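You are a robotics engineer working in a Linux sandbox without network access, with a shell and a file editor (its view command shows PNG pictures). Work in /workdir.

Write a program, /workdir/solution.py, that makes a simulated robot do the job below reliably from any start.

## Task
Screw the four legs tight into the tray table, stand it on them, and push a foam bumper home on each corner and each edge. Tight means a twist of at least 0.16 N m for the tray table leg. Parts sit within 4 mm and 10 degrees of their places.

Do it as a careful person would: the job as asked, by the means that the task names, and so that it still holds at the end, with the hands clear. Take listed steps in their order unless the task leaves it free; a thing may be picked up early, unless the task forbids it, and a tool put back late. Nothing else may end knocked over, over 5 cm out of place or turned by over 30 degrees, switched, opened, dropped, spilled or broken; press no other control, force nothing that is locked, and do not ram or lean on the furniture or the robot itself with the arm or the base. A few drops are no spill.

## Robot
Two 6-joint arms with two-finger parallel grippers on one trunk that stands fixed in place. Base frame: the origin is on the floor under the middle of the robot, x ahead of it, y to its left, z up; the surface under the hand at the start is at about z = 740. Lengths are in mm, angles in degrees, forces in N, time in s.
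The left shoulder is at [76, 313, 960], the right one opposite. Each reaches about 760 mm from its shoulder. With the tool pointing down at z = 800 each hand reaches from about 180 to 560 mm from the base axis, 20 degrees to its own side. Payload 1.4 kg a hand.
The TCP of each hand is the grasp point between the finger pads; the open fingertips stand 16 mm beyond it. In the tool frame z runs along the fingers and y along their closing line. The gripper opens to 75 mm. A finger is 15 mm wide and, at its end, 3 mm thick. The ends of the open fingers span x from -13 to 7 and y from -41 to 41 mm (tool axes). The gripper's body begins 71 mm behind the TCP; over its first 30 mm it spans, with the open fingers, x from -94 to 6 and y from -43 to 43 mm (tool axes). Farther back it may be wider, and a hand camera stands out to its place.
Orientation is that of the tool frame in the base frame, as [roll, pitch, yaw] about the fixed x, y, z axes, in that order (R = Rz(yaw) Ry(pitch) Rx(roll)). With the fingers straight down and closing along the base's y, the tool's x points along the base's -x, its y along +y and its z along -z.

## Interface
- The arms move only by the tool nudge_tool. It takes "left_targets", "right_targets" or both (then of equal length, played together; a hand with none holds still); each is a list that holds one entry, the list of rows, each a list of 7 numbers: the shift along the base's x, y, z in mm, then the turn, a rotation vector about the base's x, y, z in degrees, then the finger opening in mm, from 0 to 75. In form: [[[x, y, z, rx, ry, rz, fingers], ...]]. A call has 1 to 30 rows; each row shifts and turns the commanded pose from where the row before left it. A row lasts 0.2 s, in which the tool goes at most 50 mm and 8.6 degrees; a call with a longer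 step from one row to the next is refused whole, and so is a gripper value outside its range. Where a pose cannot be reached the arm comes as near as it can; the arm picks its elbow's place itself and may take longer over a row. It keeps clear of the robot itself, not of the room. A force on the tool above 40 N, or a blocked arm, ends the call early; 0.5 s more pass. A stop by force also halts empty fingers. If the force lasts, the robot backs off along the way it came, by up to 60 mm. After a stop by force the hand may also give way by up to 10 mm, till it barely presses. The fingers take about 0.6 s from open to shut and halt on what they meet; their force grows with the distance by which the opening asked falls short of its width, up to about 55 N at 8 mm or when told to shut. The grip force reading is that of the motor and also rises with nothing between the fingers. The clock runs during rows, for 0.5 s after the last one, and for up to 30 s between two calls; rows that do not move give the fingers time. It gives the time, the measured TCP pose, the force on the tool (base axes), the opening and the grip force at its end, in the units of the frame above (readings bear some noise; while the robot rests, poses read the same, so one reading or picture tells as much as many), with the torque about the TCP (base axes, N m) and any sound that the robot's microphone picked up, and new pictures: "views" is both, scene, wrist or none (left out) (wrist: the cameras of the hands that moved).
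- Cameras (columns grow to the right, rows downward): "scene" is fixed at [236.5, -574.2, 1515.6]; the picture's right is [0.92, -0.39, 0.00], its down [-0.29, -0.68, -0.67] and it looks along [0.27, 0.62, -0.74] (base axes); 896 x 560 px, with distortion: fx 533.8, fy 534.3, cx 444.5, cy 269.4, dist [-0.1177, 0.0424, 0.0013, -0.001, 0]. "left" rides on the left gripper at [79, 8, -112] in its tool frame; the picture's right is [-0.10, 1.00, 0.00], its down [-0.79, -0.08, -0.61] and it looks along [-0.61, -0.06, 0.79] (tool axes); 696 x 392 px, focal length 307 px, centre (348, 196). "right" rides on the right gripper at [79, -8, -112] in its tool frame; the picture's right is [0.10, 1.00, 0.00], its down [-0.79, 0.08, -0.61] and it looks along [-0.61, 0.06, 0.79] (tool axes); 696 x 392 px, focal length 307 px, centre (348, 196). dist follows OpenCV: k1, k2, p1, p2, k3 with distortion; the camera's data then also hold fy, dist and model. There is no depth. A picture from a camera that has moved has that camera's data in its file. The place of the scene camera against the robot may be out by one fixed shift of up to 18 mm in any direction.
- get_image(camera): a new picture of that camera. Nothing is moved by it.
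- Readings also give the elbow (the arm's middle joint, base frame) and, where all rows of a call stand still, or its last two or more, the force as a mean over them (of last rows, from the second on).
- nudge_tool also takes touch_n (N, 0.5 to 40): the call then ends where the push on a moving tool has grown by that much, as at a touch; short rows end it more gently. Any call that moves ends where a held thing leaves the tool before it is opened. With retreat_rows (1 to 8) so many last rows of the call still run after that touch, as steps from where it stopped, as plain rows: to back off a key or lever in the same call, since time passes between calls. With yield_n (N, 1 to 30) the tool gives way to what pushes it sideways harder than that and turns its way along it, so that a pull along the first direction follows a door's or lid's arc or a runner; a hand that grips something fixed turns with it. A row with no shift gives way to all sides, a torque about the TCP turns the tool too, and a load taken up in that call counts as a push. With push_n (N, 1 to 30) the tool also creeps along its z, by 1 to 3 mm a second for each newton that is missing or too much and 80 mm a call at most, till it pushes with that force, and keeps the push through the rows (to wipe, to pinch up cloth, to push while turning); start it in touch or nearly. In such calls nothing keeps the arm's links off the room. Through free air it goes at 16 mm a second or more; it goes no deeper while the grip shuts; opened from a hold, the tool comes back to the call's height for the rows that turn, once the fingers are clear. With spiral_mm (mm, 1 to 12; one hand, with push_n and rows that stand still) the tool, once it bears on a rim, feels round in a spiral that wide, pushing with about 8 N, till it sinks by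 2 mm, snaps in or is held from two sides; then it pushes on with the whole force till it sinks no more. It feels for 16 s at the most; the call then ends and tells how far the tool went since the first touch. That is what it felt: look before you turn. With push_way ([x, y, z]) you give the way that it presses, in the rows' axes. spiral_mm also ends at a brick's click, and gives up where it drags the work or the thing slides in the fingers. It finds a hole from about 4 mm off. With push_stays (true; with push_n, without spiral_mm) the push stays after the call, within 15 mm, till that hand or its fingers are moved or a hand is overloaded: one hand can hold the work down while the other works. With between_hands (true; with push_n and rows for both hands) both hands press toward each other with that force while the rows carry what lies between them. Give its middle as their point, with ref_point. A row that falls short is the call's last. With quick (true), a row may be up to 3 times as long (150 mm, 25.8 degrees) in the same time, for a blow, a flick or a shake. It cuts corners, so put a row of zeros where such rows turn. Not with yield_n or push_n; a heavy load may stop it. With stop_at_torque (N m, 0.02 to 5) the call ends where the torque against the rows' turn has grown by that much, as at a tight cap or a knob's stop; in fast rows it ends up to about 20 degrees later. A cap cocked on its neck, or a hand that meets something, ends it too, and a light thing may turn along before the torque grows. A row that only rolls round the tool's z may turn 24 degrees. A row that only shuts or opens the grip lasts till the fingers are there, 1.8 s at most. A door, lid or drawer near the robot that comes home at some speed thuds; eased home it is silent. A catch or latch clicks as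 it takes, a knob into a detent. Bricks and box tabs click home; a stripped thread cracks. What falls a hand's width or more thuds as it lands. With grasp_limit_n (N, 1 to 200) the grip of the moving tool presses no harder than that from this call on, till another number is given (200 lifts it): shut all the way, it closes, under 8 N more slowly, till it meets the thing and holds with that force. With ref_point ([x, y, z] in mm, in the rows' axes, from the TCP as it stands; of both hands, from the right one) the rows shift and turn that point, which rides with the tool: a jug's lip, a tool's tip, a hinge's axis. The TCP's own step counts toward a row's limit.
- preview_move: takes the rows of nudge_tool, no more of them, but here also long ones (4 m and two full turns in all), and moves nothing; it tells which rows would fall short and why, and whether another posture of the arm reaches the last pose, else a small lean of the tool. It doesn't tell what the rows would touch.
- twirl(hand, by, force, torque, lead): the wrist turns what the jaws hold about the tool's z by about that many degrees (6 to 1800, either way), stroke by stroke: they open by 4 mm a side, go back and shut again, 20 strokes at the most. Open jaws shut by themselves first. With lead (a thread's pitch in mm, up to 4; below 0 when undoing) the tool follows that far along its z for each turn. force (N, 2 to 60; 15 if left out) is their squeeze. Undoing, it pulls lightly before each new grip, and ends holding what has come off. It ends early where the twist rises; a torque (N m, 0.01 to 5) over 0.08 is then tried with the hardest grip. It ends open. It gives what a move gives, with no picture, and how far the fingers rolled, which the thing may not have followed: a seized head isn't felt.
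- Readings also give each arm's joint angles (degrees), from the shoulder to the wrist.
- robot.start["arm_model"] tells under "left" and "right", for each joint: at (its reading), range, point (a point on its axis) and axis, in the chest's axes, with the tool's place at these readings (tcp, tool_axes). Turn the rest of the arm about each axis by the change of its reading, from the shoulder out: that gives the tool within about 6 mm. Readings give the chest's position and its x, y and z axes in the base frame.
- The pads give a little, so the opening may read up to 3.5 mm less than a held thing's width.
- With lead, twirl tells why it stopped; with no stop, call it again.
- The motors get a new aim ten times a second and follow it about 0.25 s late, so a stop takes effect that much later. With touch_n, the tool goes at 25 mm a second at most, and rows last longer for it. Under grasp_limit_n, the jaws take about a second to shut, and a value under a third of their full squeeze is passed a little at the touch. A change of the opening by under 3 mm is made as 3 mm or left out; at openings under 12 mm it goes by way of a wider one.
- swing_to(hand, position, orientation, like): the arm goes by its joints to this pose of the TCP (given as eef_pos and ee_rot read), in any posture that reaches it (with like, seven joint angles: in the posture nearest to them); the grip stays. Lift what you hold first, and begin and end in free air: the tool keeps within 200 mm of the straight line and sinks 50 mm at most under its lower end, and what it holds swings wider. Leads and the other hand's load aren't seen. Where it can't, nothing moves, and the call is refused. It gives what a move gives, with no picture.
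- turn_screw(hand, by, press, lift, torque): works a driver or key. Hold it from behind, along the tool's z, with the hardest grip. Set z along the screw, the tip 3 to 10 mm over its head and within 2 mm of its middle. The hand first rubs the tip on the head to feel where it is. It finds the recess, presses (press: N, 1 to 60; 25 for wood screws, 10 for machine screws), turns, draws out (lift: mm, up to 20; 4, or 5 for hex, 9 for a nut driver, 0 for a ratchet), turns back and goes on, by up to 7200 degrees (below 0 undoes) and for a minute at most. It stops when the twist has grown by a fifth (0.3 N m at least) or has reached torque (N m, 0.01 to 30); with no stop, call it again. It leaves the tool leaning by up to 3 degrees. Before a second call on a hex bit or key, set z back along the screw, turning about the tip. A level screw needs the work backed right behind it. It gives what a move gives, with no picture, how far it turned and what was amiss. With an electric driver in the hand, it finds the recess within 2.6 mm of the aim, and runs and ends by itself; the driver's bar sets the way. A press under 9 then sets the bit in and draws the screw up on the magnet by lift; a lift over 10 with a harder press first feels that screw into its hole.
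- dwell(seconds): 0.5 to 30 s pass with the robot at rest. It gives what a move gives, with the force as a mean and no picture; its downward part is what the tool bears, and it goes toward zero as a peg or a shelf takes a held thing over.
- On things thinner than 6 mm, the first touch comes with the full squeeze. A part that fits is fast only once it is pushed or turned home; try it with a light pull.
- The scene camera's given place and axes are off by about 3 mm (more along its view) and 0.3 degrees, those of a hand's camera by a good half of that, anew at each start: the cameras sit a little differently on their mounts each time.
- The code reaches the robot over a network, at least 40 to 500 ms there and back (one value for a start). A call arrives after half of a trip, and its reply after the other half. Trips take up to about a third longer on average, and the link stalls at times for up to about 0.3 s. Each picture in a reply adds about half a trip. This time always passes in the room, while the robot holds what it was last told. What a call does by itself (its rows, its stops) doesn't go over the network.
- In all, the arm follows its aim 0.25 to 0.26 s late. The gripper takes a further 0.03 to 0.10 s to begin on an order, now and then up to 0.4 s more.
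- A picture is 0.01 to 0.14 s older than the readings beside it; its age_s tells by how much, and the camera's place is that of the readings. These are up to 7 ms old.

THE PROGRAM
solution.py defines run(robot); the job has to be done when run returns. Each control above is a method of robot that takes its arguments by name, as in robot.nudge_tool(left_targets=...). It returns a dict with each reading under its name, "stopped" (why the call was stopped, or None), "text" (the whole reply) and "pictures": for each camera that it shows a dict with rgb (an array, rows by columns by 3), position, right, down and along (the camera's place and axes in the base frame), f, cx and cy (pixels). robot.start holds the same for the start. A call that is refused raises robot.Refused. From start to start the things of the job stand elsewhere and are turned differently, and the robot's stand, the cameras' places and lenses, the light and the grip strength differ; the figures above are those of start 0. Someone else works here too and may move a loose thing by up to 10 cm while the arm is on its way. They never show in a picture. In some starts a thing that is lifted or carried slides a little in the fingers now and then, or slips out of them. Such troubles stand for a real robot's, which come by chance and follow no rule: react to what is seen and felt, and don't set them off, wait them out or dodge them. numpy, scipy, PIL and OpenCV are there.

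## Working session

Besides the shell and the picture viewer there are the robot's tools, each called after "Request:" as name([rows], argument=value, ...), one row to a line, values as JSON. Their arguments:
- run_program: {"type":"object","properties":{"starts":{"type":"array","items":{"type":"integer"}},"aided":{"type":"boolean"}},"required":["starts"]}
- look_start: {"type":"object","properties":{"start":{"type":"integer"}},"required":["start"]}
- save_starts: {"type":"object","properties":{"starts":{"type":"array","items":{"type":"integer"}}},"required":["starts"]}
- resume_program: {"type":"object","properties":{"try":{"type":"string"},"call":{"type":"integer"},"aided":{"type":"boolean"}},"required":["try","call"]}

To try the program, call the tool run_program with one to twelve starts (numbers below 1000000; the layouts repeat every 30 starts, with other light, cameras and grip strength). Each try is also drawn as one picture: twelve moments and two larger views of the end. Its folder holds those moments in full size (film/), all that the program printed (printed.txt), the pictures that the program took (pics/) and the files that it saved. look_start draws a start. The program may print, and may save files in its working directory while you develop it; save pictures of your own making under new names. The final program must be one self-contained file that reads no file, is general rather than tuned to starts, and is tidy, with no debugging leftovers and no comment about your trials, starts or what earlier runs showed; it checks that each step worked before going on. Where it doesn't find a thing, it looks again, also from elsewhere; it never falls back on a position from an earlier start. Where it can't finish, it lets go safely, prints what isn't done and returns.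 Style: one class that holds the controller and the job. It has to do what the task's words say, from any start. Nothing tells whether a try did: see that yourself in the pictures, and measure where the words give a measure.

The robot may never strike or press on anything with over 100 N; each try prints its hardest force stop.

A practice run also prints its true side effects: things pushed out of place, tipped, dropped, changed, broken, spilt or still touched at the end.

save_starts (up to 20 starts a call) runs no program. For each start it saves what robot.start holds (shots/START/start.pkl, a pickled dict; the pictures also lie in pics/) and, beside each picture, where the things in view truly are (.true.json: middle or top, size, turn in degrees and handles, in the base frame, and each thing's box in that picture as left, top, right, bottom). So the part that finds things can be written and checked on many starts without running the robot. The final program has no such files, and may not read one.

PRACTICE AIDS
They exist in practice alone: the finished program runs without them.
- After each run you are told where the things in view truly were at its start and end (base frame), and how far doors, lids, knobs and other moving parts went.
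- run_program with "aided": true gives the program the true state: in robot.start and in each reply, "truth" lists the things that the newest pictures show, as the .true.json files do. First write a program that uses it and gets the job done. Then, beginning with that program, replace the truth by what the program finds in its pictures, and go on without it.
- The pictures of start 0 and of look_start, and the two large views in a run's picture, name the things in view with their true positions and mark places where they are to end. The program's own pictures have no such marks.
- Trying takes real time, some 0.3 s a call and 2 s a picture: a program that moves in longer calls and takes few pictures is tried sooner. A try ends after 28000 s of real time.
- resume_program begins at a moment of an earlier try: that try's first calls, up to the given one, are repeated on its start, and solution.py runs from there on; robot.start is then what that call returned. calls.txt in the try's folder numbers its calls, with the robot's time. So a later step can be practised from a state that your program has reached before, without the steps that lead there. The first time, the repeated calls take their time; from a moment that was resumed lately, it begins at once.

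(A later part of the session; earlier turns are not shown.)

```bash
cd /workdir; cat src/a_geometry.py; cat build.py; cat dev/harness.py
```

```text
"""Assembles a tray table: four legs, a turn onto its feet, eight foam bumpers.

Lengths are in mm, angles in degrees, forces in N.  Poses are 4 x 4 matrices, and most helpers
take whole stacks of them.  One Kalman filter holds the errors of both arms and the poses of all
things; the hand cameras feed it with the outlines that they see.
"""
from types import SimpleNamespace

import cv2
import numpy as np
from scipy import ndimage
from scipy.spatial import ConvexHull
from scipy.spatial.transform import Rotation

RAD = np.pi / 180
X, Y, Z = np.eye(3)

# ---------------------------------------------------------------------------------------- poses


def shift(x, y, z):
    offset = np.stack(np.broadcast_arrays(x, y, z), -1)
    pose = np.tile(np.eye(4), offset.shape[:-1] + (1, 1))
    pose[..., :3, 3] = offset
    return pose


def spin(axis, angle):
    """A turn about the x (0), y (1) or z (2) axis."""
    angle = np.asarray(angle, float) * RAD
    pose = np.tile(np.eye(4), angle.shape + (1, 1))
    i, j = (axis + 1) % 3, (axis + 2) % 3
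    pose[..., i, i] = pose[..., j, j] = np.cos(angle)
    pose[..., j, i] = np.sin(angle)
    pose[..., i, j] = -np.sin(angle)
    return pose


def motion(twist):
    """The pose for a shift and a rotation vector."""
    pose = shift(*twist[:3])
    pose[:3, :3] = Rotation.from_rotvec(twist[3:], degrees=True).as_matrix()
    return pose


def difference(target, pose):
    """The shift and the rotation vector, in base axes, that take pose to target."""
    turn = target[..., :3, :3] @ np.swapaxes(pose[..., :3, :3], -1, -2)
    return np.concatenate([target[..., :3, 3] - pose[..., :3, 3],
                           Rotation.from_matrix(turn).as_rotvec(degrees=True)], -1)


def moved(pose, twist):
    """The pose shifted and turned about its own origin, in base axes."""
    return shift(*pose[:3, 3]) @ motion(np.asarray(twist, float)) @ shift(*-pose[:3, 3]) @ pose


def inverse(pose):
    return np.linalg.inv(pose)


def carry(pose, points):
    return points @ np.swapaxes(pose[..., :3, :3], -1, -2) + pose[..., None, :3, 3]


def adjoint(pose):
    """Takes a twist in the pose's frame to the frame that the pose is given in."""
    matrix = np.kron(np.eye(2), pose[:3, :3])
    matrix[:3, 3:] = np.cross(pose[:3, 3], pose[:3, :3].T).T * RAD
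    return matrix


def length(vectors):
    return np.linalg.norm(vectors, axis=-1)


def unit(vectors):
    return vectors / np.maximum(length(vectors), 1e-9)[..., None]


def heading(vector):
    return np.arctan2(vector[..., 1], vector[..., 0]) / RAD


def wrapped(angle, period=360):
    return (angle + period / 2) % period - period / 2


def aligning(vector, target):
    """The smallest rotation vector that takes one direction to another."""
    axis = np.cross(vector, target)
    return unit(axis) * np.arctan2(length(axis), vector @ target) / RAD


def grid(*values):
    """All combinations of the given values, as one flat array for each."""
    return [axis.ravel().astype(float) for axis in np.meshgrid(*values, indexing="ij")]


# ----------------------------------------------------------------------------------------- arms

HANDS = ("left", "right")
OTHER = {"left": "right", "right": "left"}
SIDE = {"left": 1.0, "right": -1.0}
BASE = {hand: np.array([60.0, 300 * SIDE[hand], 960.0]) for hand in HANDS}
LINKS = ((20, 0, 0), (0, 0, 264), (-60, 0, 245), (0, 0, 74), (0, 0, 0))
AXES = (2, 1, 1, 1, 0, 2)
TCP = (44, 0, 166.3)
LOWEST = np.array([-146, -86, 16, -87.5, -84, -117.0])
HIGHEST = np.array([146, 116, 173, 87.5, 84, 117.0])
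STIFFNESS = np.array([80, 80, 80, 5, 5, 5]) * RAD
FRICTION = np.array([0.4, 1.1, 0.9, 0.7, 0.7, 0.7])
LEAD_ROWS = np.array([0, 0, 0, 1.0, 1.0, 1.0])
FLEX = 0.06

# An arm's errors: joint zeros, sag under weight, backlash, slow drift, its base, its camera.
ZERO, SAG, PLAY, DRIFT, FOOT, MOUNT = (slice(6 * i, 6 * i + 6) for i in range(6))
ERROR_MEAN = np.array([[0, 0, 0, 0, 0, 0], [0, 0.04, -0.05, 0.7, 0.9, 0],
                       [-0.15, -0.08, 0, -0.08, -0.1, -0.29], [0, 0, 0, 0, 0, 0],
                       [0, 0, 0, 0, -0.8, -0.2], [0, 0, 0, 0, 0, 0]]).ravel()
ERROR_SPREAD = np.array([[0.7, 1.2, 1.5, 3.5, 2.8, 2.8], [0.01, 0.08, 0.08, 0.5, 0.5, 0.3],
                         [0.1, 0.1, 0.1, 0.1, 0.1, 0.15], [0.05, 0.06, 0.06, 0.13, 0.13, 0.18],
                         [14, 10, 6, 1, 1, 1], [1.2, 1.2, 1.2, 0.2, 0.2, 0.2]]).ravel()


def chain(hand, joints):
    """The frames of the six joints and of the tool."""
    frames = [shift(*BASE[hand]) @ spin(2, joints[..., 0])]
    for i, link in enumerate(LINKS, 1):
        frames.append(frames[-1] @ shift(*link) @ spin(AXES[i], joints[..., i]))
    return np.stack(frames + [frames[-1] @ shift(*TCP)], -3)


def tool(hand, joints):
    return chain(hand, joints)[..., 6, :, :]


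def solve(hand, pose):
    """The joint angles for a tool pose; a pose that is too far gets a straight elbow."""
    x, y, z = np.moveaxis((pose @ inverse(shift(*TCP)))[..., :3, 3] - BASE[hand], -1, 0)
    swivel = np.arctan2(y, x) / RAD
    local = spin(2, -swivel) @ pose
    pitch = (np.arctan2(local[..., 0, 2], local[..., 2, 2]) / RAD + 60) % 360 - 60
    side = np.arcsin(np.clip(-local[..., 1, 2], -1, 1)) / RAD
    roll = np.arctan2(local[..., 1, 0], local[..., 1, 1]) / RAD
    out, up = np.hypot(x, y) - 20 - 74 * np.sin(pitch * RAD), z - 74 * np.cos(pitch * RAD)
    fore = np.hypot(60, 245)
    bend = np.arccos(np.clip((out ** 2 + up ** 2 - 264 ** 2 - fore ** 2) / (528 * fore), -1, 1))
    shoulder = (np.arctan2(out, up) - np.arctan2(fore * np.sin(bend), 264 + fore * np.cos(bend)))
    shoulder, elbow = shoulder / RAD, (bend + np.arctan2(60, 245)) / RAD
    return np.stack([swivel, shoulder, elbow, pitch - shoulder - elbow, side, roll], -1)


def slack(joints):
    """How far the nearest joint is from its limit."""
    return np.minimum(joints - LOWEST, HIGHEST - joints).min(-1)


def joint_axes(frames):
    return np.stack([frames[..., i, :3, axis] for i, axis in enumerate(AXES)], -2)


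def torques(frames, point, force):
    """The joint torques, in N m, of a force that acts at a point."""
    lever = np.asarray(point)[..., None, :] - frames[..., :6, :3, 3]
    moment = np.cross(lever, np.asarray(force, float)[..., None, :])
    return (joint_axes(frames) * moment).sum(-1) / 1000


def own_weight(frames):
    """The joint torques from the weight of the arm."""
    masses = ((1, 1.5, (0, 0, 132)), (2, 1.0, (-30, 0, 122)), (3, 0.45, (0, 0, 37)),
              (4, 0.4, (0, 0, 15)), (5, 0.75, (8, 0, 65)))
    return sum(torques(frames, (frames[..., link, :, :] @ shift(*middle))[..., :3, 3],
                       -9.81 * mass * Z) * (np.arange(6) <= link) for link, mass, middle in masses)


def from_readings(hand, angles):
    sign = -SIDE[hand]
    return np.array([sign * angles[0], angles[1], angles[3], angles[4],
                     sign * (angles[5] - 90), sign * angles[6]], float)


def read_pose(reply, hand):
    pose = shift(*reply[hand + "_eef_pos"])
    pose[:3, :3] = Rotation.from_euler("xyz", reply[hand + "_ee_rot"], degrees=True).as_matrix()
    return pose


def to_readings(hand, joints):
    sign = -SIDE[hand]
    return [float(angle) for angle in (sign * joints[0], joints[1], 0, joints[2], joints[3],
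                                       sign * joints[4] + 90, sign * joints[5])]


def pointing_down(yaw, lean=0.0, side=0.0):
    """Fingers down with the camera behind them as seen along yaw, leaned by two angles."""
    return spin(2, yaw) @ spin(1, 180 - np.asarray(lean, float)) @ spin(0, side)


# --------------------------------------------------------------------------------------- things

DESK, BOARD_TOP = 740.0, 746.0
PLAIN, BLUE, FOAM, WOOD, LEG_WOOD, DARK, HIDDEN = range(7)
EDGE_BIAS = np.array([0, 1.0, 0.3, -0.15, 0.2, 0.2, 0])
BOARD_HALF, TRAY_HALF = np.array([175.0, 420.0]), np.array([165.0, 115.0, 6.0])
STUDS = np.array([[117, 67, 7.0], [-117, 67, 7], [-117, -67, 7], [117, -67, 7]])
LEG_RADIUS, FOOT_RADIUS, LEG_HALF, STUD_LENGTH, PLATE_RADIUS = 16.0, 14.0, 65.0, 15.0, 20.7
FOAM_BACK, FOAM_LIP, FOAM_HALF = 11.0, 19.0, 16.0
LEG_OPENING, GRASP_OPENING, TOP_GRIP, TRAY_FRICTION, THREAD = 54.0, 45.0, 25.0, 3.5, 4 * 360


def block(xs, ys, zs):
    return np.stack(grid(xs, ys, zs), -1)


def drum(radii, zs, middle=(0, 0)):
    angles = np.arange(32) * np.pi / 16
    (angle, z), radius = grid(angles, zs), grid(angles, radii)[1]
    return np.stack([middle[0] + radius * np.cos(angle), middle[1] + radius * np.sin(angle), z], -1)


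def convex(corners, colour):
    """A convex piece: its planes, and points on its edges with the normals on both sides."""
    hull = ConvexHull(corners)
    samples = []
    for face, neighbours in enumerate(hull.neighbors):
        for k, other in enumerate(neighbours):
            normals = hull.equations[[face, other], :3]
            if other > face and normals[0] @ normals[1] < 0.9999:
                a, b = corners[np.delete(hull.simplices[face], k)]
                count = max(1, round(length(b - a) / 4))
                samples += [[a + (b - a) * (i + 0.5) / count, (b - a) / count, *normals,
                             unit(normals.sum(0))] for i in range(count)]
    middle = corners.mean(0)
    return SimpleNamespace(planes=np.unique(hull.equations.round(4), axis=0), colour=colour,
                           samples=np.array(samples), middle=middle,
                           radius=length(corners - middle).max())


def plate_rim(centre):
    """The circle where the tray's wood ends at a stud's plate."""
    angle = np.arange(32) * np.pi / 16
    radial = np.stack([np.cos(angle), np.sin(angle), 0 * angle], -1)
    samples = np.stack([centre - Z / 2 + PLATE_RADIUS * radial, np.cross(Z, radial) * 4,
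                        0 * radial + Z, 0 * radial, -radial], 1)
    return SimpleNamespace(planes=None, colour=WOOD, samples=samples)


def foam_pieces(end, is_corner=False):
    """Two lips and a back along x; the slot's floor lies at y = 0 and it opens to +y."""
    def line(y, z):
        if not is_corner:
            return [(-end, y, z), (end, y, z)]
        if y >= 0:
            return [(y, y, z), (end, y, z)]
        return [(y * np.sin(a), y * np.cos(a), z) for a in (0, np.pi / 8, np.pi / 4)] + [(end, y, z)]

    cos, sin = np.cos(np.linspace(0, np.pi / 2, 5)), np.sin(np.linspace(0, np.pi / 2, 5))
    lip = np.concatenate([np.c_[10 - FOAM_BACK - 10 * cos, FOAM_HALF - 10 + 10 * sin],
                          np.c_[FOAM_LIP - 4 + 4 * cos, FOAM_HALF - 4 + 4 * sin],
                          np.c_[FOAM_LIP - 4 + 4 * cos, 10 - 4 * sin]])
    back = np.stack(grid((-FOAM_BACK, 0), (-7, 7)), -1)
    return [np.concatenate([line(y, z) for y, z in profile]) for profile in (lip, lip * [1, -1], back)]


def solid(xs, ys, zs, is_round=False, frame=np.eye(4)):
    """A box or an upright drum that the arms keep clear of."""
    spans = np.array([xs, ys, zs], float)
    return SimpleNamespace(frame=frame @ shift(*spans.mean(1)), half=np.ptp(spans, axis=1) / 2,
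                           is_round=is_round)


def shape(pieces, solids, rests, spacing=10):
    """A kind of thing.  Rests are the ways it can lie on a level at z = 0."""
    seen = [piece for piece in pieces if piece.colour != PLAIN]
    samples = np.concatenate([piece.samples for piece in seen])
    colours = np.concatenate([[piece.colour] * len(piece.samples) for piece in seen])
    inside = samples[:, 0] - samples[:, 4] * spacing / 4
    if spacing > 30:
        inside[::2] = 0.7 * inside[::2] + 0.3 * inside.mean(0)
    chosen, distance = [], length(inside)
    for _ in range(56):
        chosen.append(np.argmax(distance))
        distance = np.minimum(distance, length(inside - inside[chosen[-1]]))
    spheres = []
    for part in solids:
        radius = max(part.half.min(), 12 if part.half.max() > 12 else 0)
        centres = block(*(np.linspace(-1, 1, int(np.ceil(span / radius * 1.6)) + 1) * span
                          for span in np.maximum(part.half - radius - 2, 0)))
        spheres.append(np.c_[carry(part.frame, centres), np.full(len(centres), radius + 2)])
    return SimpleNamespace(pieces=pieces, samples=samples, colours=colours, solids=solids,
                           probes=inside[chosen], probe_colours=colours[chosen], rests=rests,
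                           spheres=np.concatenate(spheres or [np.zeros((0, 4))]), spacing=spacing)


def make_shapes():
    across, tall, wide = (-FOAM_BACK, FOAM_LIP), (-FOAM_HALF, FOAM_HALF), (-LEG_RADIUS, LEG_RADIUS)
    flat, on_back = shift(0, 0, FOAM_HALF), shift(0, 0, FOAM_BACK) @ spin(0, 90)
    shapes = {}
    for kind, half in (("long bumper", 113), ("short bumper", 63)):
        shapes[kind] = shape([convex(piece, FOAM) for piece in foam_pieces(half)],
                             [solid((-half, half), across, tall)],
                             [flat, on_back, shift(0, 0, FOAM_LIP) @ spin(0, -90)])
    arm = foam_pieces(49, True)
    shapes["corner bumper"] = shape(
        [convex(piece, FOAM) for piece in arm + [piece[:, [1, 0, 2]] for piece in arm]],
        [solid((-FOAM_BACK, 49), across, tall), solid(across, (-FOAM_BACK, 49), tall)],
        [flat, on_back, shift(0, 0, 47) @ spin(0, -90) @ spin(2, 45)], spacing=8)
    shapes["leg"] = shape(
        [convex(drum((LEG_RADIUS, FOOT_RADIUS), (-LEG_HALF, 53)), LEG_WOOD),
         convex(drum((FOOT_RADIUS + 0.2, FOOT_RADIUS, FOOT_RADIUS - 1.2), (53, 63.8, LEG_HALF)), DARK)],
        [solid(wide, wide, (-LEG_HALF, LEG_HALF), True)],
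        [shift(0, 0, 14) @ spin(0, 90), shift(0, 0, 30) @ spin(0, 70), shift(0, 0, 30) @ spin(0, 110),
         shift(0, 0, LEG_HALF), shift(0, 0, LEG_HALF) @ spin(0, 180)])
    slab = np.concatenate([block((-165, 165), (-115, 115), (-4, 4)),
                           block((-163.2, 163.2), (-113.2, 113.2), (-6, 6))])
    shapes["tray"] = shape(
        [convex(slab, WOOD)] + [convex(drum([PLATE_RADIUS] * 2, (6, 7), stud), PLAIN) for stud in STUDS]
        + [plate_rim(stud) for stud in STUDS],
        [solid((-165, 165), (-115, 115), (-6, 6))]
        + [solid((x - 4, x + 4), (y - 4, y + 4), (z, z + STUD_LENGTH), True) for x, y, z in STUDS],
        [shift(0, 0, 6)], spacing=22)
    shapes["board"] = shape([convex(block((-175, 175), (-420, 420), (-6, 0)), BLUE)], [],
                            [np.eye(4)], spacing=40)
    sheet = shift(-96, 0, DESK - BOARD_TOP) @ spin(1, 26.8)
    drawings = ([(193, 193), (155, 224), (76, 193), (113, 163)], [(47, 90), (16, 108), (-46, 84), (-22, 63)],
                [(-85, 100), (-185, 100), (-185, 32), (-85, 32)])
    shapes["leaflet"] = shape(
        [convex(carry(sheet, block((0.5, 1), (-210, 210), (0, 297))), PLAIN)]
        + [convex(carry(sheet, np.array([(x, y, z) for x in (0, 0.3) for y, z in drawing])), WOOD)
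           for drawing in drawings],
        [solid((-2, 70), (-211, 211), (-40, 298), frame=sheet)], [np.eye(4)], spacing=25)
    return shapes


SHAPES = make_shapes()
PARTS = (["tray"] + [f"{kind} {i + 1}" for kind, count in
                     (("long bumper", 2), ("short bumper", 2), ("corner bumper", 4), ("leg", 4))
                     for i in range(count)])
EDGES, CORNERS, LEGS = PARTS[1:5], PARTS[5:9], PARTS[9:]

"""build.py [final | MAIN [run call]]"""
import sys,glob,pickle,zlib,base64
src=''.join(open(f).read() for f in sorted(glob.glob('/workdir/src/[a-y]_*.py')))
if sys.argv[1]=='final': src+=open('/workdir/src/z_run.py').read()
else:
    src+=open('/workdir/dev/harness.py').read()+open(f'/workdir/dev/{sys.argv[1]}.py').read()
    if len(sys.argv)>2:
        n=int(sys.argv[3]);m=pickle.load(open(f'/workdir/runs/{sys.argv[2]}/trace.pkl','rb'))['marks'][n]
        src+=f'\nRESUME=({n},{base64.b64encode(zlib.compress(m))!r})\n'
compile(src,'solution.py','exec');open('/workdir/solution.py','w').write(src);print(len(src.split('\n')),'lines')


# ---- development harness
import pickle as _pickle, time as _time, traceback as _tb, signal as _signal, base64 as _b64, zlib as _zlib
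np.set_printoptions(precision=1, suppress=True, linewidth=200)
_LOG = open('log.txt', 'w')
def L(*a):
    print(f'[{_REC.n} {_REC.t:.0f}]', *a, file=_LOG, flush=True)
class _Rec:
    def __init__(s, robot, n=0):
        s.r = robot; s.n = n; s.t = 0; s.Refused = robot.Refused; s.start = robot.start; s.calls = []; s.truth = None; s.t0 = _time.time()
    def __getattr__(s, name):
        def call(**k):
            if s.n > MAX_CALLS or _time.time() - s.t0 > MAX_WALL: raise SystemExit('too long')
            try: d = getattr(s.r, name)(**k)
            except s.Refused as e:
                L('REFUSED', name, e); raise
            s.n += 1; s.t = d.get('time', s.t)
            if d.get('pictures'): s.truth = d.get('truth')
            e = {a: b for a, b in d.items() if a != 'pictures'}; e['n'] = s.n; e['call'] = (name, k)
            e['pictures'] = {c: {a: b for a, b in p.items() if a != 'rgb'} for c, p in d.get('pictures', {}).items()}
            s.calls.append(e)
            if d.get('stopped'): L('STOPPED', d['stopped'])
            for line in d.get('text', '').split('\n'):
                if any(w in line.lower() for w in ('sound', 'heard', 'click', 'thud', 'crack')): L('SOUND', line)
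            return d
        return call
def _state(a):
    return dict(cov=a.cov, arms={h: dict(vars(x)) for h, x in a.arms.items()}, things={n: dict(vars(x)) for n, x in a.things.items()},
                extra={k: v for k, v in vars(a).items() if k not in ('cov', 'arms', 'things', 'robot', 'views', 'reply', 'trace', 'marks')})
def _load(a, st):
    a.cov = st['cov']; a.arms = {h: SimpleNamespace(**x) for h, x in st['arms'].items()}
    a.things = {n: SimpleNamespace(**x) for n, x in st['things'].items()}; a.done = set(); vars(a).update(st['extra'])
def _short(n): return n[0] + n[1] + n[-1]
_NAMES = {'tray': 'tray table top', 'leg': 'tray table leg', 'corner bumper': 'corner bumper', 'long bumper': 'long edge bumper', 'short bumper': 'short edge bumper'}
def _centre(kind, M):
    return carry(M, np.array([{'tray': (0, 0, 8), 'leg': (0, 0, 0), 'corner bumper': (12.9, 12.9, 0)}.get(kind, (0, 4, 0))], float))[0]
class Dev(Assembler):
    def __init__(s, robot):
        super().__init__(robot); s.trace = []; s.marks = {}
    def errs(s, names=None):
        out = {}
        if not _REC.truth: return out
        for n in names or s.things:
            k = s.things[n].kind; T = [t for t in _REC.truth if t['name'] == _NAMES.get(k)]
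            if T:
                B = [t for t in _REC.truth if 'board' in t['name']]; c = _centre(k, s.place(n))
                if B: b = s.place('board'); c = carry(inverse(b), c[None])[0] + [*B[0]['centre'][:2], 746]
                t = min(T, key=lambda t: length(c - t['centre'])); out[_short(n)] = (c - t['centre'], t['yaw'], t['tilt'])
        return out
    def absorb(s, view):
        H = s.place(view.hand); sup = super().absorb(view); d = difference(s.place(view.hand), H)
        L('  look', view.hand, 'innov', round(length(d[:3]), 1), round(length(d[3:]), 2), ' '.join(f'{_short(n)}:{x.pixels:.0f}/{x.share:.2f}/{x.worst:.2f}' + '!' * s.things[n].lost for n, x in sup.items() if x.pixels > 30 and (x.worst < .6 or s.things[n].parent in HANDS)),
          *[f'{k}{e}' for k, e in s.errs([n for n in sup if s.things[n].parent in HANDS] or ['board']).items()])
        st = _state(s); st.pop('cov'); s.trace.append((_REC.n, view.hand, _pickle.dumps(st)))
        return sup
    def search(s, name, views, *a, **k):
        r = super().search(name, views, *a, **k)
        L('  search', name, r, *([s.place(name)[:3, 3], s.place(name)[:3, 2].round(1), heading(s.place(name)[:3, 0]).round(0)] if r else [])); return r
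    def note(s, name, score, ev, sup):
        L('    cand', name, round(float(score), 2), round(ev), s.place(name)[:3, 3], s.place(name)[:3, 2], s.place(name)[:3, 1], ' '.join(f'{x.pixels:.0f}/{x.share:.2f}' for x in sup))
    def settle(s, hand, *a, **k):
        n = _REC.n; r = super().settle(hand, *a, **k); L('  settle', hand, round(r, 2), 'calls', _REC.n - n); return r
    def grip(s, hand, opening, **k):
        r = super().grip(hand, opening, **k); L('  grip', hand, round(opening, 1), '->', r, s.reply[hand + '_finger_force']); return r
    def plan_move(s, name, *a, **k):
        r = super().plan_move(name, *a, **k)
        L('  plan', name, *([r.hand, round(r.cost, 1), 'slant', round(np.arccos(-r.grasp[2, 2]) / RAD), 'at', r.grasp[:3, 3], 'to', r.target[:3, 3], r.target[:3, 2]] if r else [None])); return r
    def twist_felt(s, hand):
        r = super().twist_felt(hand); L('  twist', r, 'lag', s.arms[hand].lag, s.truth_near(s.place(hand)[:3, 3])); return r
    def bore(s, name, index):
        r = super().bore(name, index); L('  bore', r, s.truth_near(s.place(name)[:3, 3])); return r
    def truth_near(s, p, word='leg'):
        T = [t for t in getattr(s, 'reply', {}).get('truth') or [] if isinstance(t, dict) and word in t['name']]
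        return min([(t['centre'], t['yaw'], t['tilt']) for t in T], key=lambda t: length(p - t[0])) if T else ''
    def mark(s, tag):
        L('MARK', tag); s.marks[_REC.n] = _pickle.dumps(_state(s))
    def show(s, tag, hand):
        d = s.reply; arm = s.arms[hand]
        L(tag, hand, 'p', s.place(hand)[:3, 3], 'q', arm.joints, 'lag', arm.lag, 'F', d[hand + '_ft_force'], d[hand + '_ft_torque'], 'w', arm.width)
def _traced(name):
    def method(s, *a, **k):
        s.mark(name + ' ' + ' '.join(str(x) for x in a if isinstance(x, (str, int)))); t = _time.process_time()
        try: return getattr(Assembler, name)(s, *a, **k)
        except RuntimeError as e:
            L('FAILED', name, e); raise
    setattr(Dev, name, method)
for _n in ('find','stand_up','set_on_stud','screw_in','tighten','shift_tray','drag','pick_up','set_down','turn_over','tip_onto_edge','tip_onto_feet','rake','fit_bumper','push_home','spin_table','recover'):
    if hasattr(Assembler, _n): _traced(_n)
MAX_CALLS, MAX_WALL, RESUME = 4000, 3600, None
def run(robot):
    global _REC
    def stop(*a): raise SystemExit('watchdog')
    try: _signal.signal(_signal.SIGVTALRM, stop); _signal.setitimer(_signal.ITIMER_VIRTUAL, 2400, 5)
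    except Exception: pass
    _REC = _Rec(robot, RESUME[0] if RESUME else 0)
    if RESUME:
        a = Dev.__new__(Dev); a.robot = _REC; a.views = []; a.trace = []; a.marks = {}; _load(a, _pickle.loads(_zlib.decompress(_b64.b64decode(RESUME[1]))))
    else: a = Dev(_REC)
    try: main(a)
    except BaseException:
        L(_tb.format_exc()); print(_tb.format_exc()[-700:])
    a.mark('end')
    _pickle.dump(dict(calls=_REC.calls, trace=a.trace, marks=a.marks, start={k: v for k, v in robot.start.items()}), open('trace.pkl', 'wb'))
    print('calls', _REC.n, 'time', _REC.t, 'cpu', round(_time.process_time()), 'wall', round(_time.time() - _REC.t0))
```

```bash
cd /workdir; cat src/b_pictures.py src/c_clearance.py
```

```text
# ------------------------------------------------------------------------------------- pictures

# What the right camera sees of its own gripper, shut and open; the left one sees the mirror image.
GRIPPER_OUTLINES = (
    ([[347, 154], [352, 154], [352, 180], [350, 300], [472, 305], [480, 320], [492, 348],
      [480, 392], [275, 392], [258, 320], [272, 266], [334, 187]],
     [[263, 147], [270, 149], [270, 176], [252, 293], [335, 299], [341, 310], [340, 338],
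      [330, 392], [160, 388], [102, 310], [143, 251], [237, 179]]),
    ([[347, 154], [348, 180], [348, 340], [400, 381], [435, 298], [427, 273], [365, 189], [352, 154]],
     [[427, 161], [422, 180], [423, 340], [496, 383], [566, 305], [548, 280], [458, 198], [432, 161]]),
    ([[182, 329], [484, 344], [499, 392], [165, 392], [167, 367]],) * 2)


# For the colour that is expected (rows) and the colour that is seen (columns): whether an outline
# can be told between them, and how much it speaks for a thing being there.
BORDERS = np.array([[0, 0, 0, 0, 0, 0, 0],
                    [1, 0, 0, 0, 0, 0, 0],
                    [1, 1, 0, 1, 1, 1, 0],
                    [1, 1, 1, 0, 1, 1, 0],
                    [1, 1, 1, 1, 0, 1, 0],
                    [1, 1, 1, 1, 1, 0, 0]], bool)
WORTH = np.array([[0, 0, 0, 0, 0, 0, 0],
                  [-1.5, 1, 0.3, 0.3, 0.3, 0, 0],
                  [-1.5, -1.5, 1, -1.5, -0.3, -0.3, 0],
                  [-1.5, -1.5, 0, 1, 0.3, 0, 0],
                  [-1.5, -1.5, -0.3, -0.6, 1, -0.2, 0],
                  [-1.5, -1.5, -0.3, -1.5, -0.2, 1, 0]])


def chroma(rgb):
    """The logarithms of red and of blue over green, and the brightness."""
    smooth = cv2.GaussianBlur(rgb.astype(np.float32), (0, 0), 1.0) + 4
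    return np.log(smooth[..., ::2] / smooth[..., 1:2]), smooth[..., 1]


def board_colour(rgb):
    """The chroma and brightness of the work board: the bluest of the large areas in view."""
    tint, green = chroma(rgb)
    counts = np.histogram2d(*tint[green > 30].T, bins=120, range=((-0.6, 0.6),) * 2)[0]
    counts = ndimage.gaussian_filter(counts, 1.2)
    tops = (counts == ndimage.maximum_filter(counts, 5)) & (counts > 0.05 * counts.max())
    peaks = np.argwhere(tops) * 0.01 - 0.595
    peak = peaks[np.argmax(2 * peaks[:, 1] - peaks[:, 0])]
    return peak, np.median(green[length(tint - peak) < 0.04])


def classify(rgb, reference):
    tint, green = chroma(rgb)
    red, blue = np.moveaxis(tint - reference[0], -1, 0)
    colours = np.full(red.shape, PLAIN, np.uint8)
    colours[(green < 0.9 * reference[1]) & (blue > -0.2)] = DARK
    colours[(blue - red > -0.1) & (red < 0.05) & (red > -0.12)] = BLUE
    colours[(red < -0.15) & (blue < -0.08)] = FOAM
    wooden = (red - blue > 0.62) & (red > 0.18)
    colours[wooden] = WOOD
    colours[wooden & (red > 0.357) & (red > 0.15 - 0.33 * blue)] = LEG_WOOD
    return colours


def gripper_mask(hand, width, size):
    mask = np.zeros(size, np.uint8)
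    for shut, wide in GRIPPER_OUTLINES:
        outline = np.array(shut) + np.subtract(wide, shut) * width / 75
        if hand == "left":
            outline[:, 0] = size[1] - 1 - outline[:, 0]
        cv2.fillPoly(mask, [outline.round().astype(np.int32)], 1)
    return cv2.dilate(mask, np.ones((13, 13), np.uint8)) > 0


def project(view, camera, points):
    local = carry(inverse(camera), points)
    return view.focal * local[..., :2] / np.maximum(local[..., 2:], 1) + view.centre


def rays(view, camera, pixels):
    return np.c_[(pixels - view.centre) / view.focal, np.ones(len(pixels))] @ camera[:3, :3].T


def sample(image, pixels, smooth=True, border=0):
    """The image's values at any array of pixel positions."""
    flat = np.clip(pixels, -9, 9999).reshape(-1, 2).astype(np.float32)
    padded = np.concatenate([flat, np.zeros((-len(flat) % 1024 + 1024, 2), np.float32)])
    values = cv2.remap(image, padded.reshape(-1, 1024, 2), None,
                       cv2.INTER_LINEAR if smooth else cv2.INTER_NEAREST, borderValue=border)
    return values.reshape(len(padded), -1)[:len(flat)].reshape(pixels.shape[:-1] + image.shape[2:])


def colours_at(view, pixels):
    return sample(view.colours, pixels, smooth=False, border=HIDDEN)


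def find_edges(view, pixels, normals, colours, beyond, reach):
    """How far along each normal its colour really ends, and whether such an end was found."""
    span = int(reach.max()) + 4
    steps = np.arange(-span, span + 1.0)
    seen = colours_at(view, pixels[:, None] + normals[:, None] * steps[:, None])
    any_wood = np.isin(colours, (WOOD, LEG_WOOD)) & ~np.isin(beyond, (WOOD, LEG_WOOD))
    seen = np.where(any_wood[:, None] & np.isin(seen, (WOOD, LEG_WOOD)), colours[:, None], seen)
    inside = (seen == colours[:, None]).astype(float)
    outside = BORDERS[colours[:, None], seen]
    end = len(steps) - 4
    score = sum(inside[:, 4 - k:end - k] + outside[:, 4 + k:end + k] for k in (1, 2, 3)) / 6
    away = np.abs(steps[4:-4]) / reach[:, None]
    score[away > 1] = 0
    best = np.argmax(score - 0.15 * away, 1)
    found = score[np.arange(len(best)), best] > 0.8
    distance = steps[4:-4][best]
    for _ in range(2):
        across = distance[:, None] + np.arange(-3, 3.1, 0.5)
        shades = sample(view.shades, pixels[:, None] + normals[:, None] * across[..., None])
        beyond = shades[:, -2:].mean(1, keepdims=True)
        contrast = shades[:, :2].mean(1, keepdims=True) - beyond
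        share = ((shades - beyond) * contrast).sum(2) / ((contrast ** 2).sum(2) + 1e-6)
        distance = distance + np.clip(share, 0, 1)[:, 2:-2].sum(1) / 2 - 2.25
    return distance + EDGE_BIAS[colours], found


def entry_depth(piece, origin, directions):
    """How far along each ray it enters a convex piece; infinite where it misses."""
    depth = np.full(len(directions), np.inf)
    near = length(np.cross(unit(directions), piece.middle - origin)) < piece.radius
    if near.any():
        slope = directions[near] @ piece.planes[:, :3].T + 1e-12
        meets = -(piece.planes[:, :3] @ origin + piece.planes[:, 3]) / slope
        enter = np.where(slope < 0, meets, 0).max(1)
        depth[near] = np.where(enter < np.where(slope > 0, meets, np.inf).min(1), enter, np.inf)
    return depth


def silhouette(view, camera, shape, pose):
    """The points of a thing's outline: local place, image normal, colour, length in pixels."""
    samples, eye = shape.samples, inverse(pose) @ camera
    sight = eye[:3, 3] - samples[:, 0]
    facing = np.einsum("nkj,nj->nk", samples[:, 2:4], sight) > 0
    keep = (facing[:, 0] != facing[:, 1]) & (sight @ eye[:3, 2] < -25)
    points, along, outward = samples[keep, 0], samples[keep, 1], samples[keep, 4]
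    colours = shape.colours[keep]
    pixels = project(view, eye, points)
    tangent = (project(view, eye, points + 0.01 * along) - pixels) * 100
    normals = unit(tangent[:, ::-1] * [1, -1])
    normals *= np.sign(((project(view, eye, points + 0.01 * outward) - pixels) * normals).sum(1))[:, None]
    keep = ((colours_at(view, pixels + 3 * normals) != HIDDEN)
            & (colours_at(view, pixels - 3 * normals) != HIDDEN))
    return points[keep], normals[keep], colours[keep], np.minimum(length(tangent[keep]), 8)


def agreement(normals, spans, matched):
    """An outline's length in pixels, its matched share, and that share in the worst direction."""
    angle = np.arange(8) * np.pi / 8
    weights = spans[:, None] * (normals @ [np.cos(angle), np.sin(angle)]) ** 2
    return SimpleNamespace(pixels=spans.sum(), share=spans @ matched / spans.sum(),
                           worst=((matched @ weights + 6) / (weights.sum(0) + 6)).min())


def seeds(views, kind, height):
    """Spots over the desk where the views show a kind's main colour."""
    if kind.spacing > 24:
        spots = np.stack(grid(np.arange(280, 1000, 20), np.arange(-300, 400, 20)), -1)
        return np.c_[spots, np.full(len(spots), height)]
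    cells = [np.zeros((0, 2))]
    for view in views:
        solid_colour = ndimage.binary_erosion(view.colours == kind.colours[0], iterations=2)
        pixels = np.argwhere(solid_colour[::3, ::3])[:, ::-1] * 3.0
        directions, origin = rays(view, view.camera, pixels), view.camera[:3, 3]
        directions = directions[directions[:, 2] < -0.1]
        spots = (origin + directions * (height - origin[2]) / directions[:, 2:])[:, :2]
        cells.append(np.round(spots[(np.abs(spots - [560, 50]) < [440, 720]).all(1)] / kind.spacing))
    spots = np.unique(np.concatenate(cells), axis=0) * kind.spacing
    return np.c_[spots, np.full(len(spots), height)]


def match(views, kind, poses, strictness=1.0, every=1):
    """For each pose, how much the views speak for a thing of this kind there, and how much shows."""
    points, expected = carry(poses, kind.probes[:len(kind.probes) // every]), kind.probe_colours
    table = np.where(WORTH < 0, WORTH * strictness, WORTH).astype(np.float32)
    worth = count = 0
    for view in views:
        local = carry(inverse(view.camera), points.reshape(-1, 3)).reshape(points.shape).astype(np.float32)
        pixels = view.focal * local[..., :2] / np.maximum(local[..., 2:], 1) + view.centre.astype(np.float32)
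        seen = colours_at(view, pixels)
        seen[(sample(view.depths, pixels / 4 - 0.375, smooth=False) < local[..., 2] - 8)
             | (local[..., 2] < 20)] = HIDDEN
        worth = worth + table[expected[:seen.shape[-1]], seen].mean(-1)
        count = count + (seen != HIDDEN).mean(-1)
    return worth, count


def distinct(poses, scores, count, apart, is_round):
    """The indices of the best poses, with those left out that lie near a better one."""
    marks = np.concatenate([poses[:, :3, 3], 40 * poses[:, :3, 2 if is_round else 1]], -1)
    chosen, scores = [], scores.copy()
    while len(chosen) < count and np.isfinite(scores.max()):
        chosen.append(np.argmax(scores))
        scores[np.abs(marks - marks[chosen[-1]]).max(1) < apart] = -np.inf
    return chosen


def best_matches(views, kind, starts, spread, random):
    """Refines the most promising of the starting poses; gives a few of them with their scores."""
    def merit(poses, strictness, every=1):
        worth, shown = match(views, kind, poses, strictness, every)
        return worth / (shown + (1.5 if kind.spacing < 20 else 20))

    poses, is_round = starts, kind is SHAPES["leg"]
    scores = np.concatenate([merit(part, 0.4, 2) for part in np.array_split(starts, len(starts) // 3000 + 1)])
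    for share, keep, count, strictness in ((1, 60, 30, 0.5), (1, 30, 50, 0.8), (0.7, 16, 70, 1),
                                           (0.5, 8, 90, 1), (0.3, 6, 90, 1), (0.15, 4, 90, 1)):
        tries = np.repeat(poses[distinct(poses, scores, keep, 1.5 * kind.spacing, is_round), None], count, 1)
        steps = random.normal(size=tries.shape[:2] + (6,)) * spread * share
        steps[:, 0] = 0
        turns = Rotation.from_rotvec(steps[..., 3:].reshape(-1, 3), degrees=True).as_matrix()
        tries[..., :3, :3] = turns.reshape(-1, count, 3, 3) @ tries[..., :3, :3]
        tries[..., :3, 3] += steps[..., :3]
        scores = merit(tries, strictness)
        poses, scores = tries[np.arange(len(tries)), scores.argmax(1)], scores.max(1)
    chosen = distinct(poses, scores, 3, kind.spacing, is_round)
    poses = poses[[i for i in chosen if scores[i] > 0.7 * scores.max()]]
    worth, shown = match(views, kind, poses)
    return poses, worth / (shown + 0.4)


def slot_contrast(views, pose, half):
    """How much darker the middle of an edge bumper's slot side is than its lips."""
    contrasts = []
    for view in views:
        x = np.linspace(-0.85, 0.85, 15) * half
        points = carry(pose, block(x, [FOAM_LIP - 2], (-11, 0, 11))).reshape(-1, 3, 3)
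        pixels, sight = project(view, view.camera, points), view.camera[:3, 3] - points[:, 1]
        hidden = sample(view.depths, (pixels - 1.5) / 4, smooth=False) < (
            (points - view.camera[:3, 3]) @ view.camera[:3, 2] - 12)
        seen = ((unit(sight) @ pose[:3, 1] > 0.45) & ~hidden[:, 1]
                & (colours_at(view, pixels) == FOAM)[:, 1:].any(1) & (colours_at(view, pixels) != HIDDEN).all(1))
        light = np.log(sample(view.light, pixels[seen]) + 4)
        contrasts += list(light[:, ::2].mean(1) - light[:, 1])
    return np.median(contrasts) if len(contrasts) > 5 else 0.25


def slot_turned_right(views, pose, half):
    """An edge bumper's outline hardly tells where its slot is, but the shadow in the slot does."""
    middle = shift(0, (FOAM_LIP - FOAM_BACK) / 2, 0)
    poses = pose @ middle @ spin(0, [0, 180, 90, 270]) @ inverse(middle)
    return max(poses, key=lambda turned: slot_contrast(views, turned, half) - 0.1 * abs(turned[2, 1]))


# ------------------------------------------------------------------------------------ clearance

# Spheres as (x, z, radius) in a finger's plane, and as (x, y, z, radius) in the frames of the links.
FINGER_SPHERES = np.array([
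    [-2, 14, 1.6], [6, 14, 1.6], [-8, 5, 2], [6, 5, 2], [-13, -3, 2.3], [5.5, -3, 2.3],
    [-19, -12, 2.8], [-7, -12, 2.8], [5, -12, 2.8], [-29, -28, 6], [-13, -28, 6], [2, -28, 6],
    [-42, -50, 11], [-22, -50, 11], [-3, -50, 11], [-64, -64, 11], [-84, -68, 11]])
BODY_SPHERES = np.array([[x, y, -86, 17] for x in (-79, -44, -9) for y in (-28, 0, 28)]
                        + [[-44, 0, -122, 34], [15, 0, -125, 16], [48, 0, -125, 16], [88, 0, -125, 30]])
LINK_SPHERES = {1: np.array([[0, 0, z, 48] for z in (135, 200, 264)]),
                2: np.array([[-60, 0, z, 40] for z in (20, 75, 130, 185, 240)]),
                3: np.array([[0, 0, 37, 38], [-35, 0, 70, 34], [0, 0, 74, 38]])}


def hand_spheres(opening):
    """The spheres, as rows of place and radius, that cover a hand; the fingers' come first."""
    x, z, radius = FINGER_SPHERES.T
    return np.concatenate([np.c_[x, side * (opening / 2 + radius), z, radius] for side in (-1, 1)]
                          + [BODY_SPHERES])


def arm_spheres(frames, opening):
    groups = {6: hand_spheres(opening), **LINK_SPHERES}
    return np.concatenate([placed_spheres(frames[..., link, :, :], spheres)
                           for link, spheres in groups.items()], -2)


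def placed_spheres(pose, spheres):
    centres = carry(pose, spheres[..., :3])
    return np.concatenate([centres, np.broadcast_to(spheres[..., 3:], centres.shape[:-1] + (1,))], -1)


ROBOT_SOLIDS = [solid((-100, 174), (-440, 440), (780, 860))] + [
    solid((10, 110), (y - 50, y + 50), (860, 985), True) for y in (-300, 300)]


def gap_to(part, pose, spheres):
    """The distance of each sphere from a solid of a thing that has this pose."""
    local = np.abs(carry(inverse(pose @ part.frame), spheres[..., :3]))
    excess = local - part.half
    if part.is_round:
        excess = np.stack([length(local[..., :2]) - part.half[0], excess[..., 2]], -1)
    return length(np.maximum(excess, 0)) + np.minimum(excess.max(-1), 0) - spheres[..., 3]


def between(first, second):
    """The least distance between two sets of spheres."""
    offsets = first[..., :, None, :] - second[..., None, :, :] * [1, 1, 1, -1]
    return (length(offsets[..., :3]) - offsets[..., 3]).min((-1, -2))


def subdivided(path, step):
    """A path of joint angles with no joint moving by more than step from point to point."""
    counts = np.ceil(np.abs(np.diff(path, axis=0)).max(1) / step + 1e-6).astype(int)
    return np.concatenate([path[:1]] + [np.linspace(a, b, count + 1)[1:]
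                                        for a, b, count in zip(path, path[1:], counts)])


def straight(start, end, count):
    """Poses on the straight way from start, which is left out, to end."""
    twist = difference(end, start)
    return np.array([moved(start, twist * (i + 1) / count) for i in range(count)])


WITHDRAWING = shift(0, 0, np.array([0, -45]))
MIRROR = {"left": np.ones(6), "right": np.array([-1, 1, 1, 1, -1, -1.0])}
PARKED = np.array([35, -15, 100, 80, 0, 0.0])
SURVEY = np.array([[-30, 0, 90, 80, 0, 0], [-25, 27, 62, 80, -40, 100], [30, 15, 90, 80, 20, 60],
                   [15, 15, 90, 80, 40, -60], [-15, 30, 75, 80, -40, -100.0]])
```

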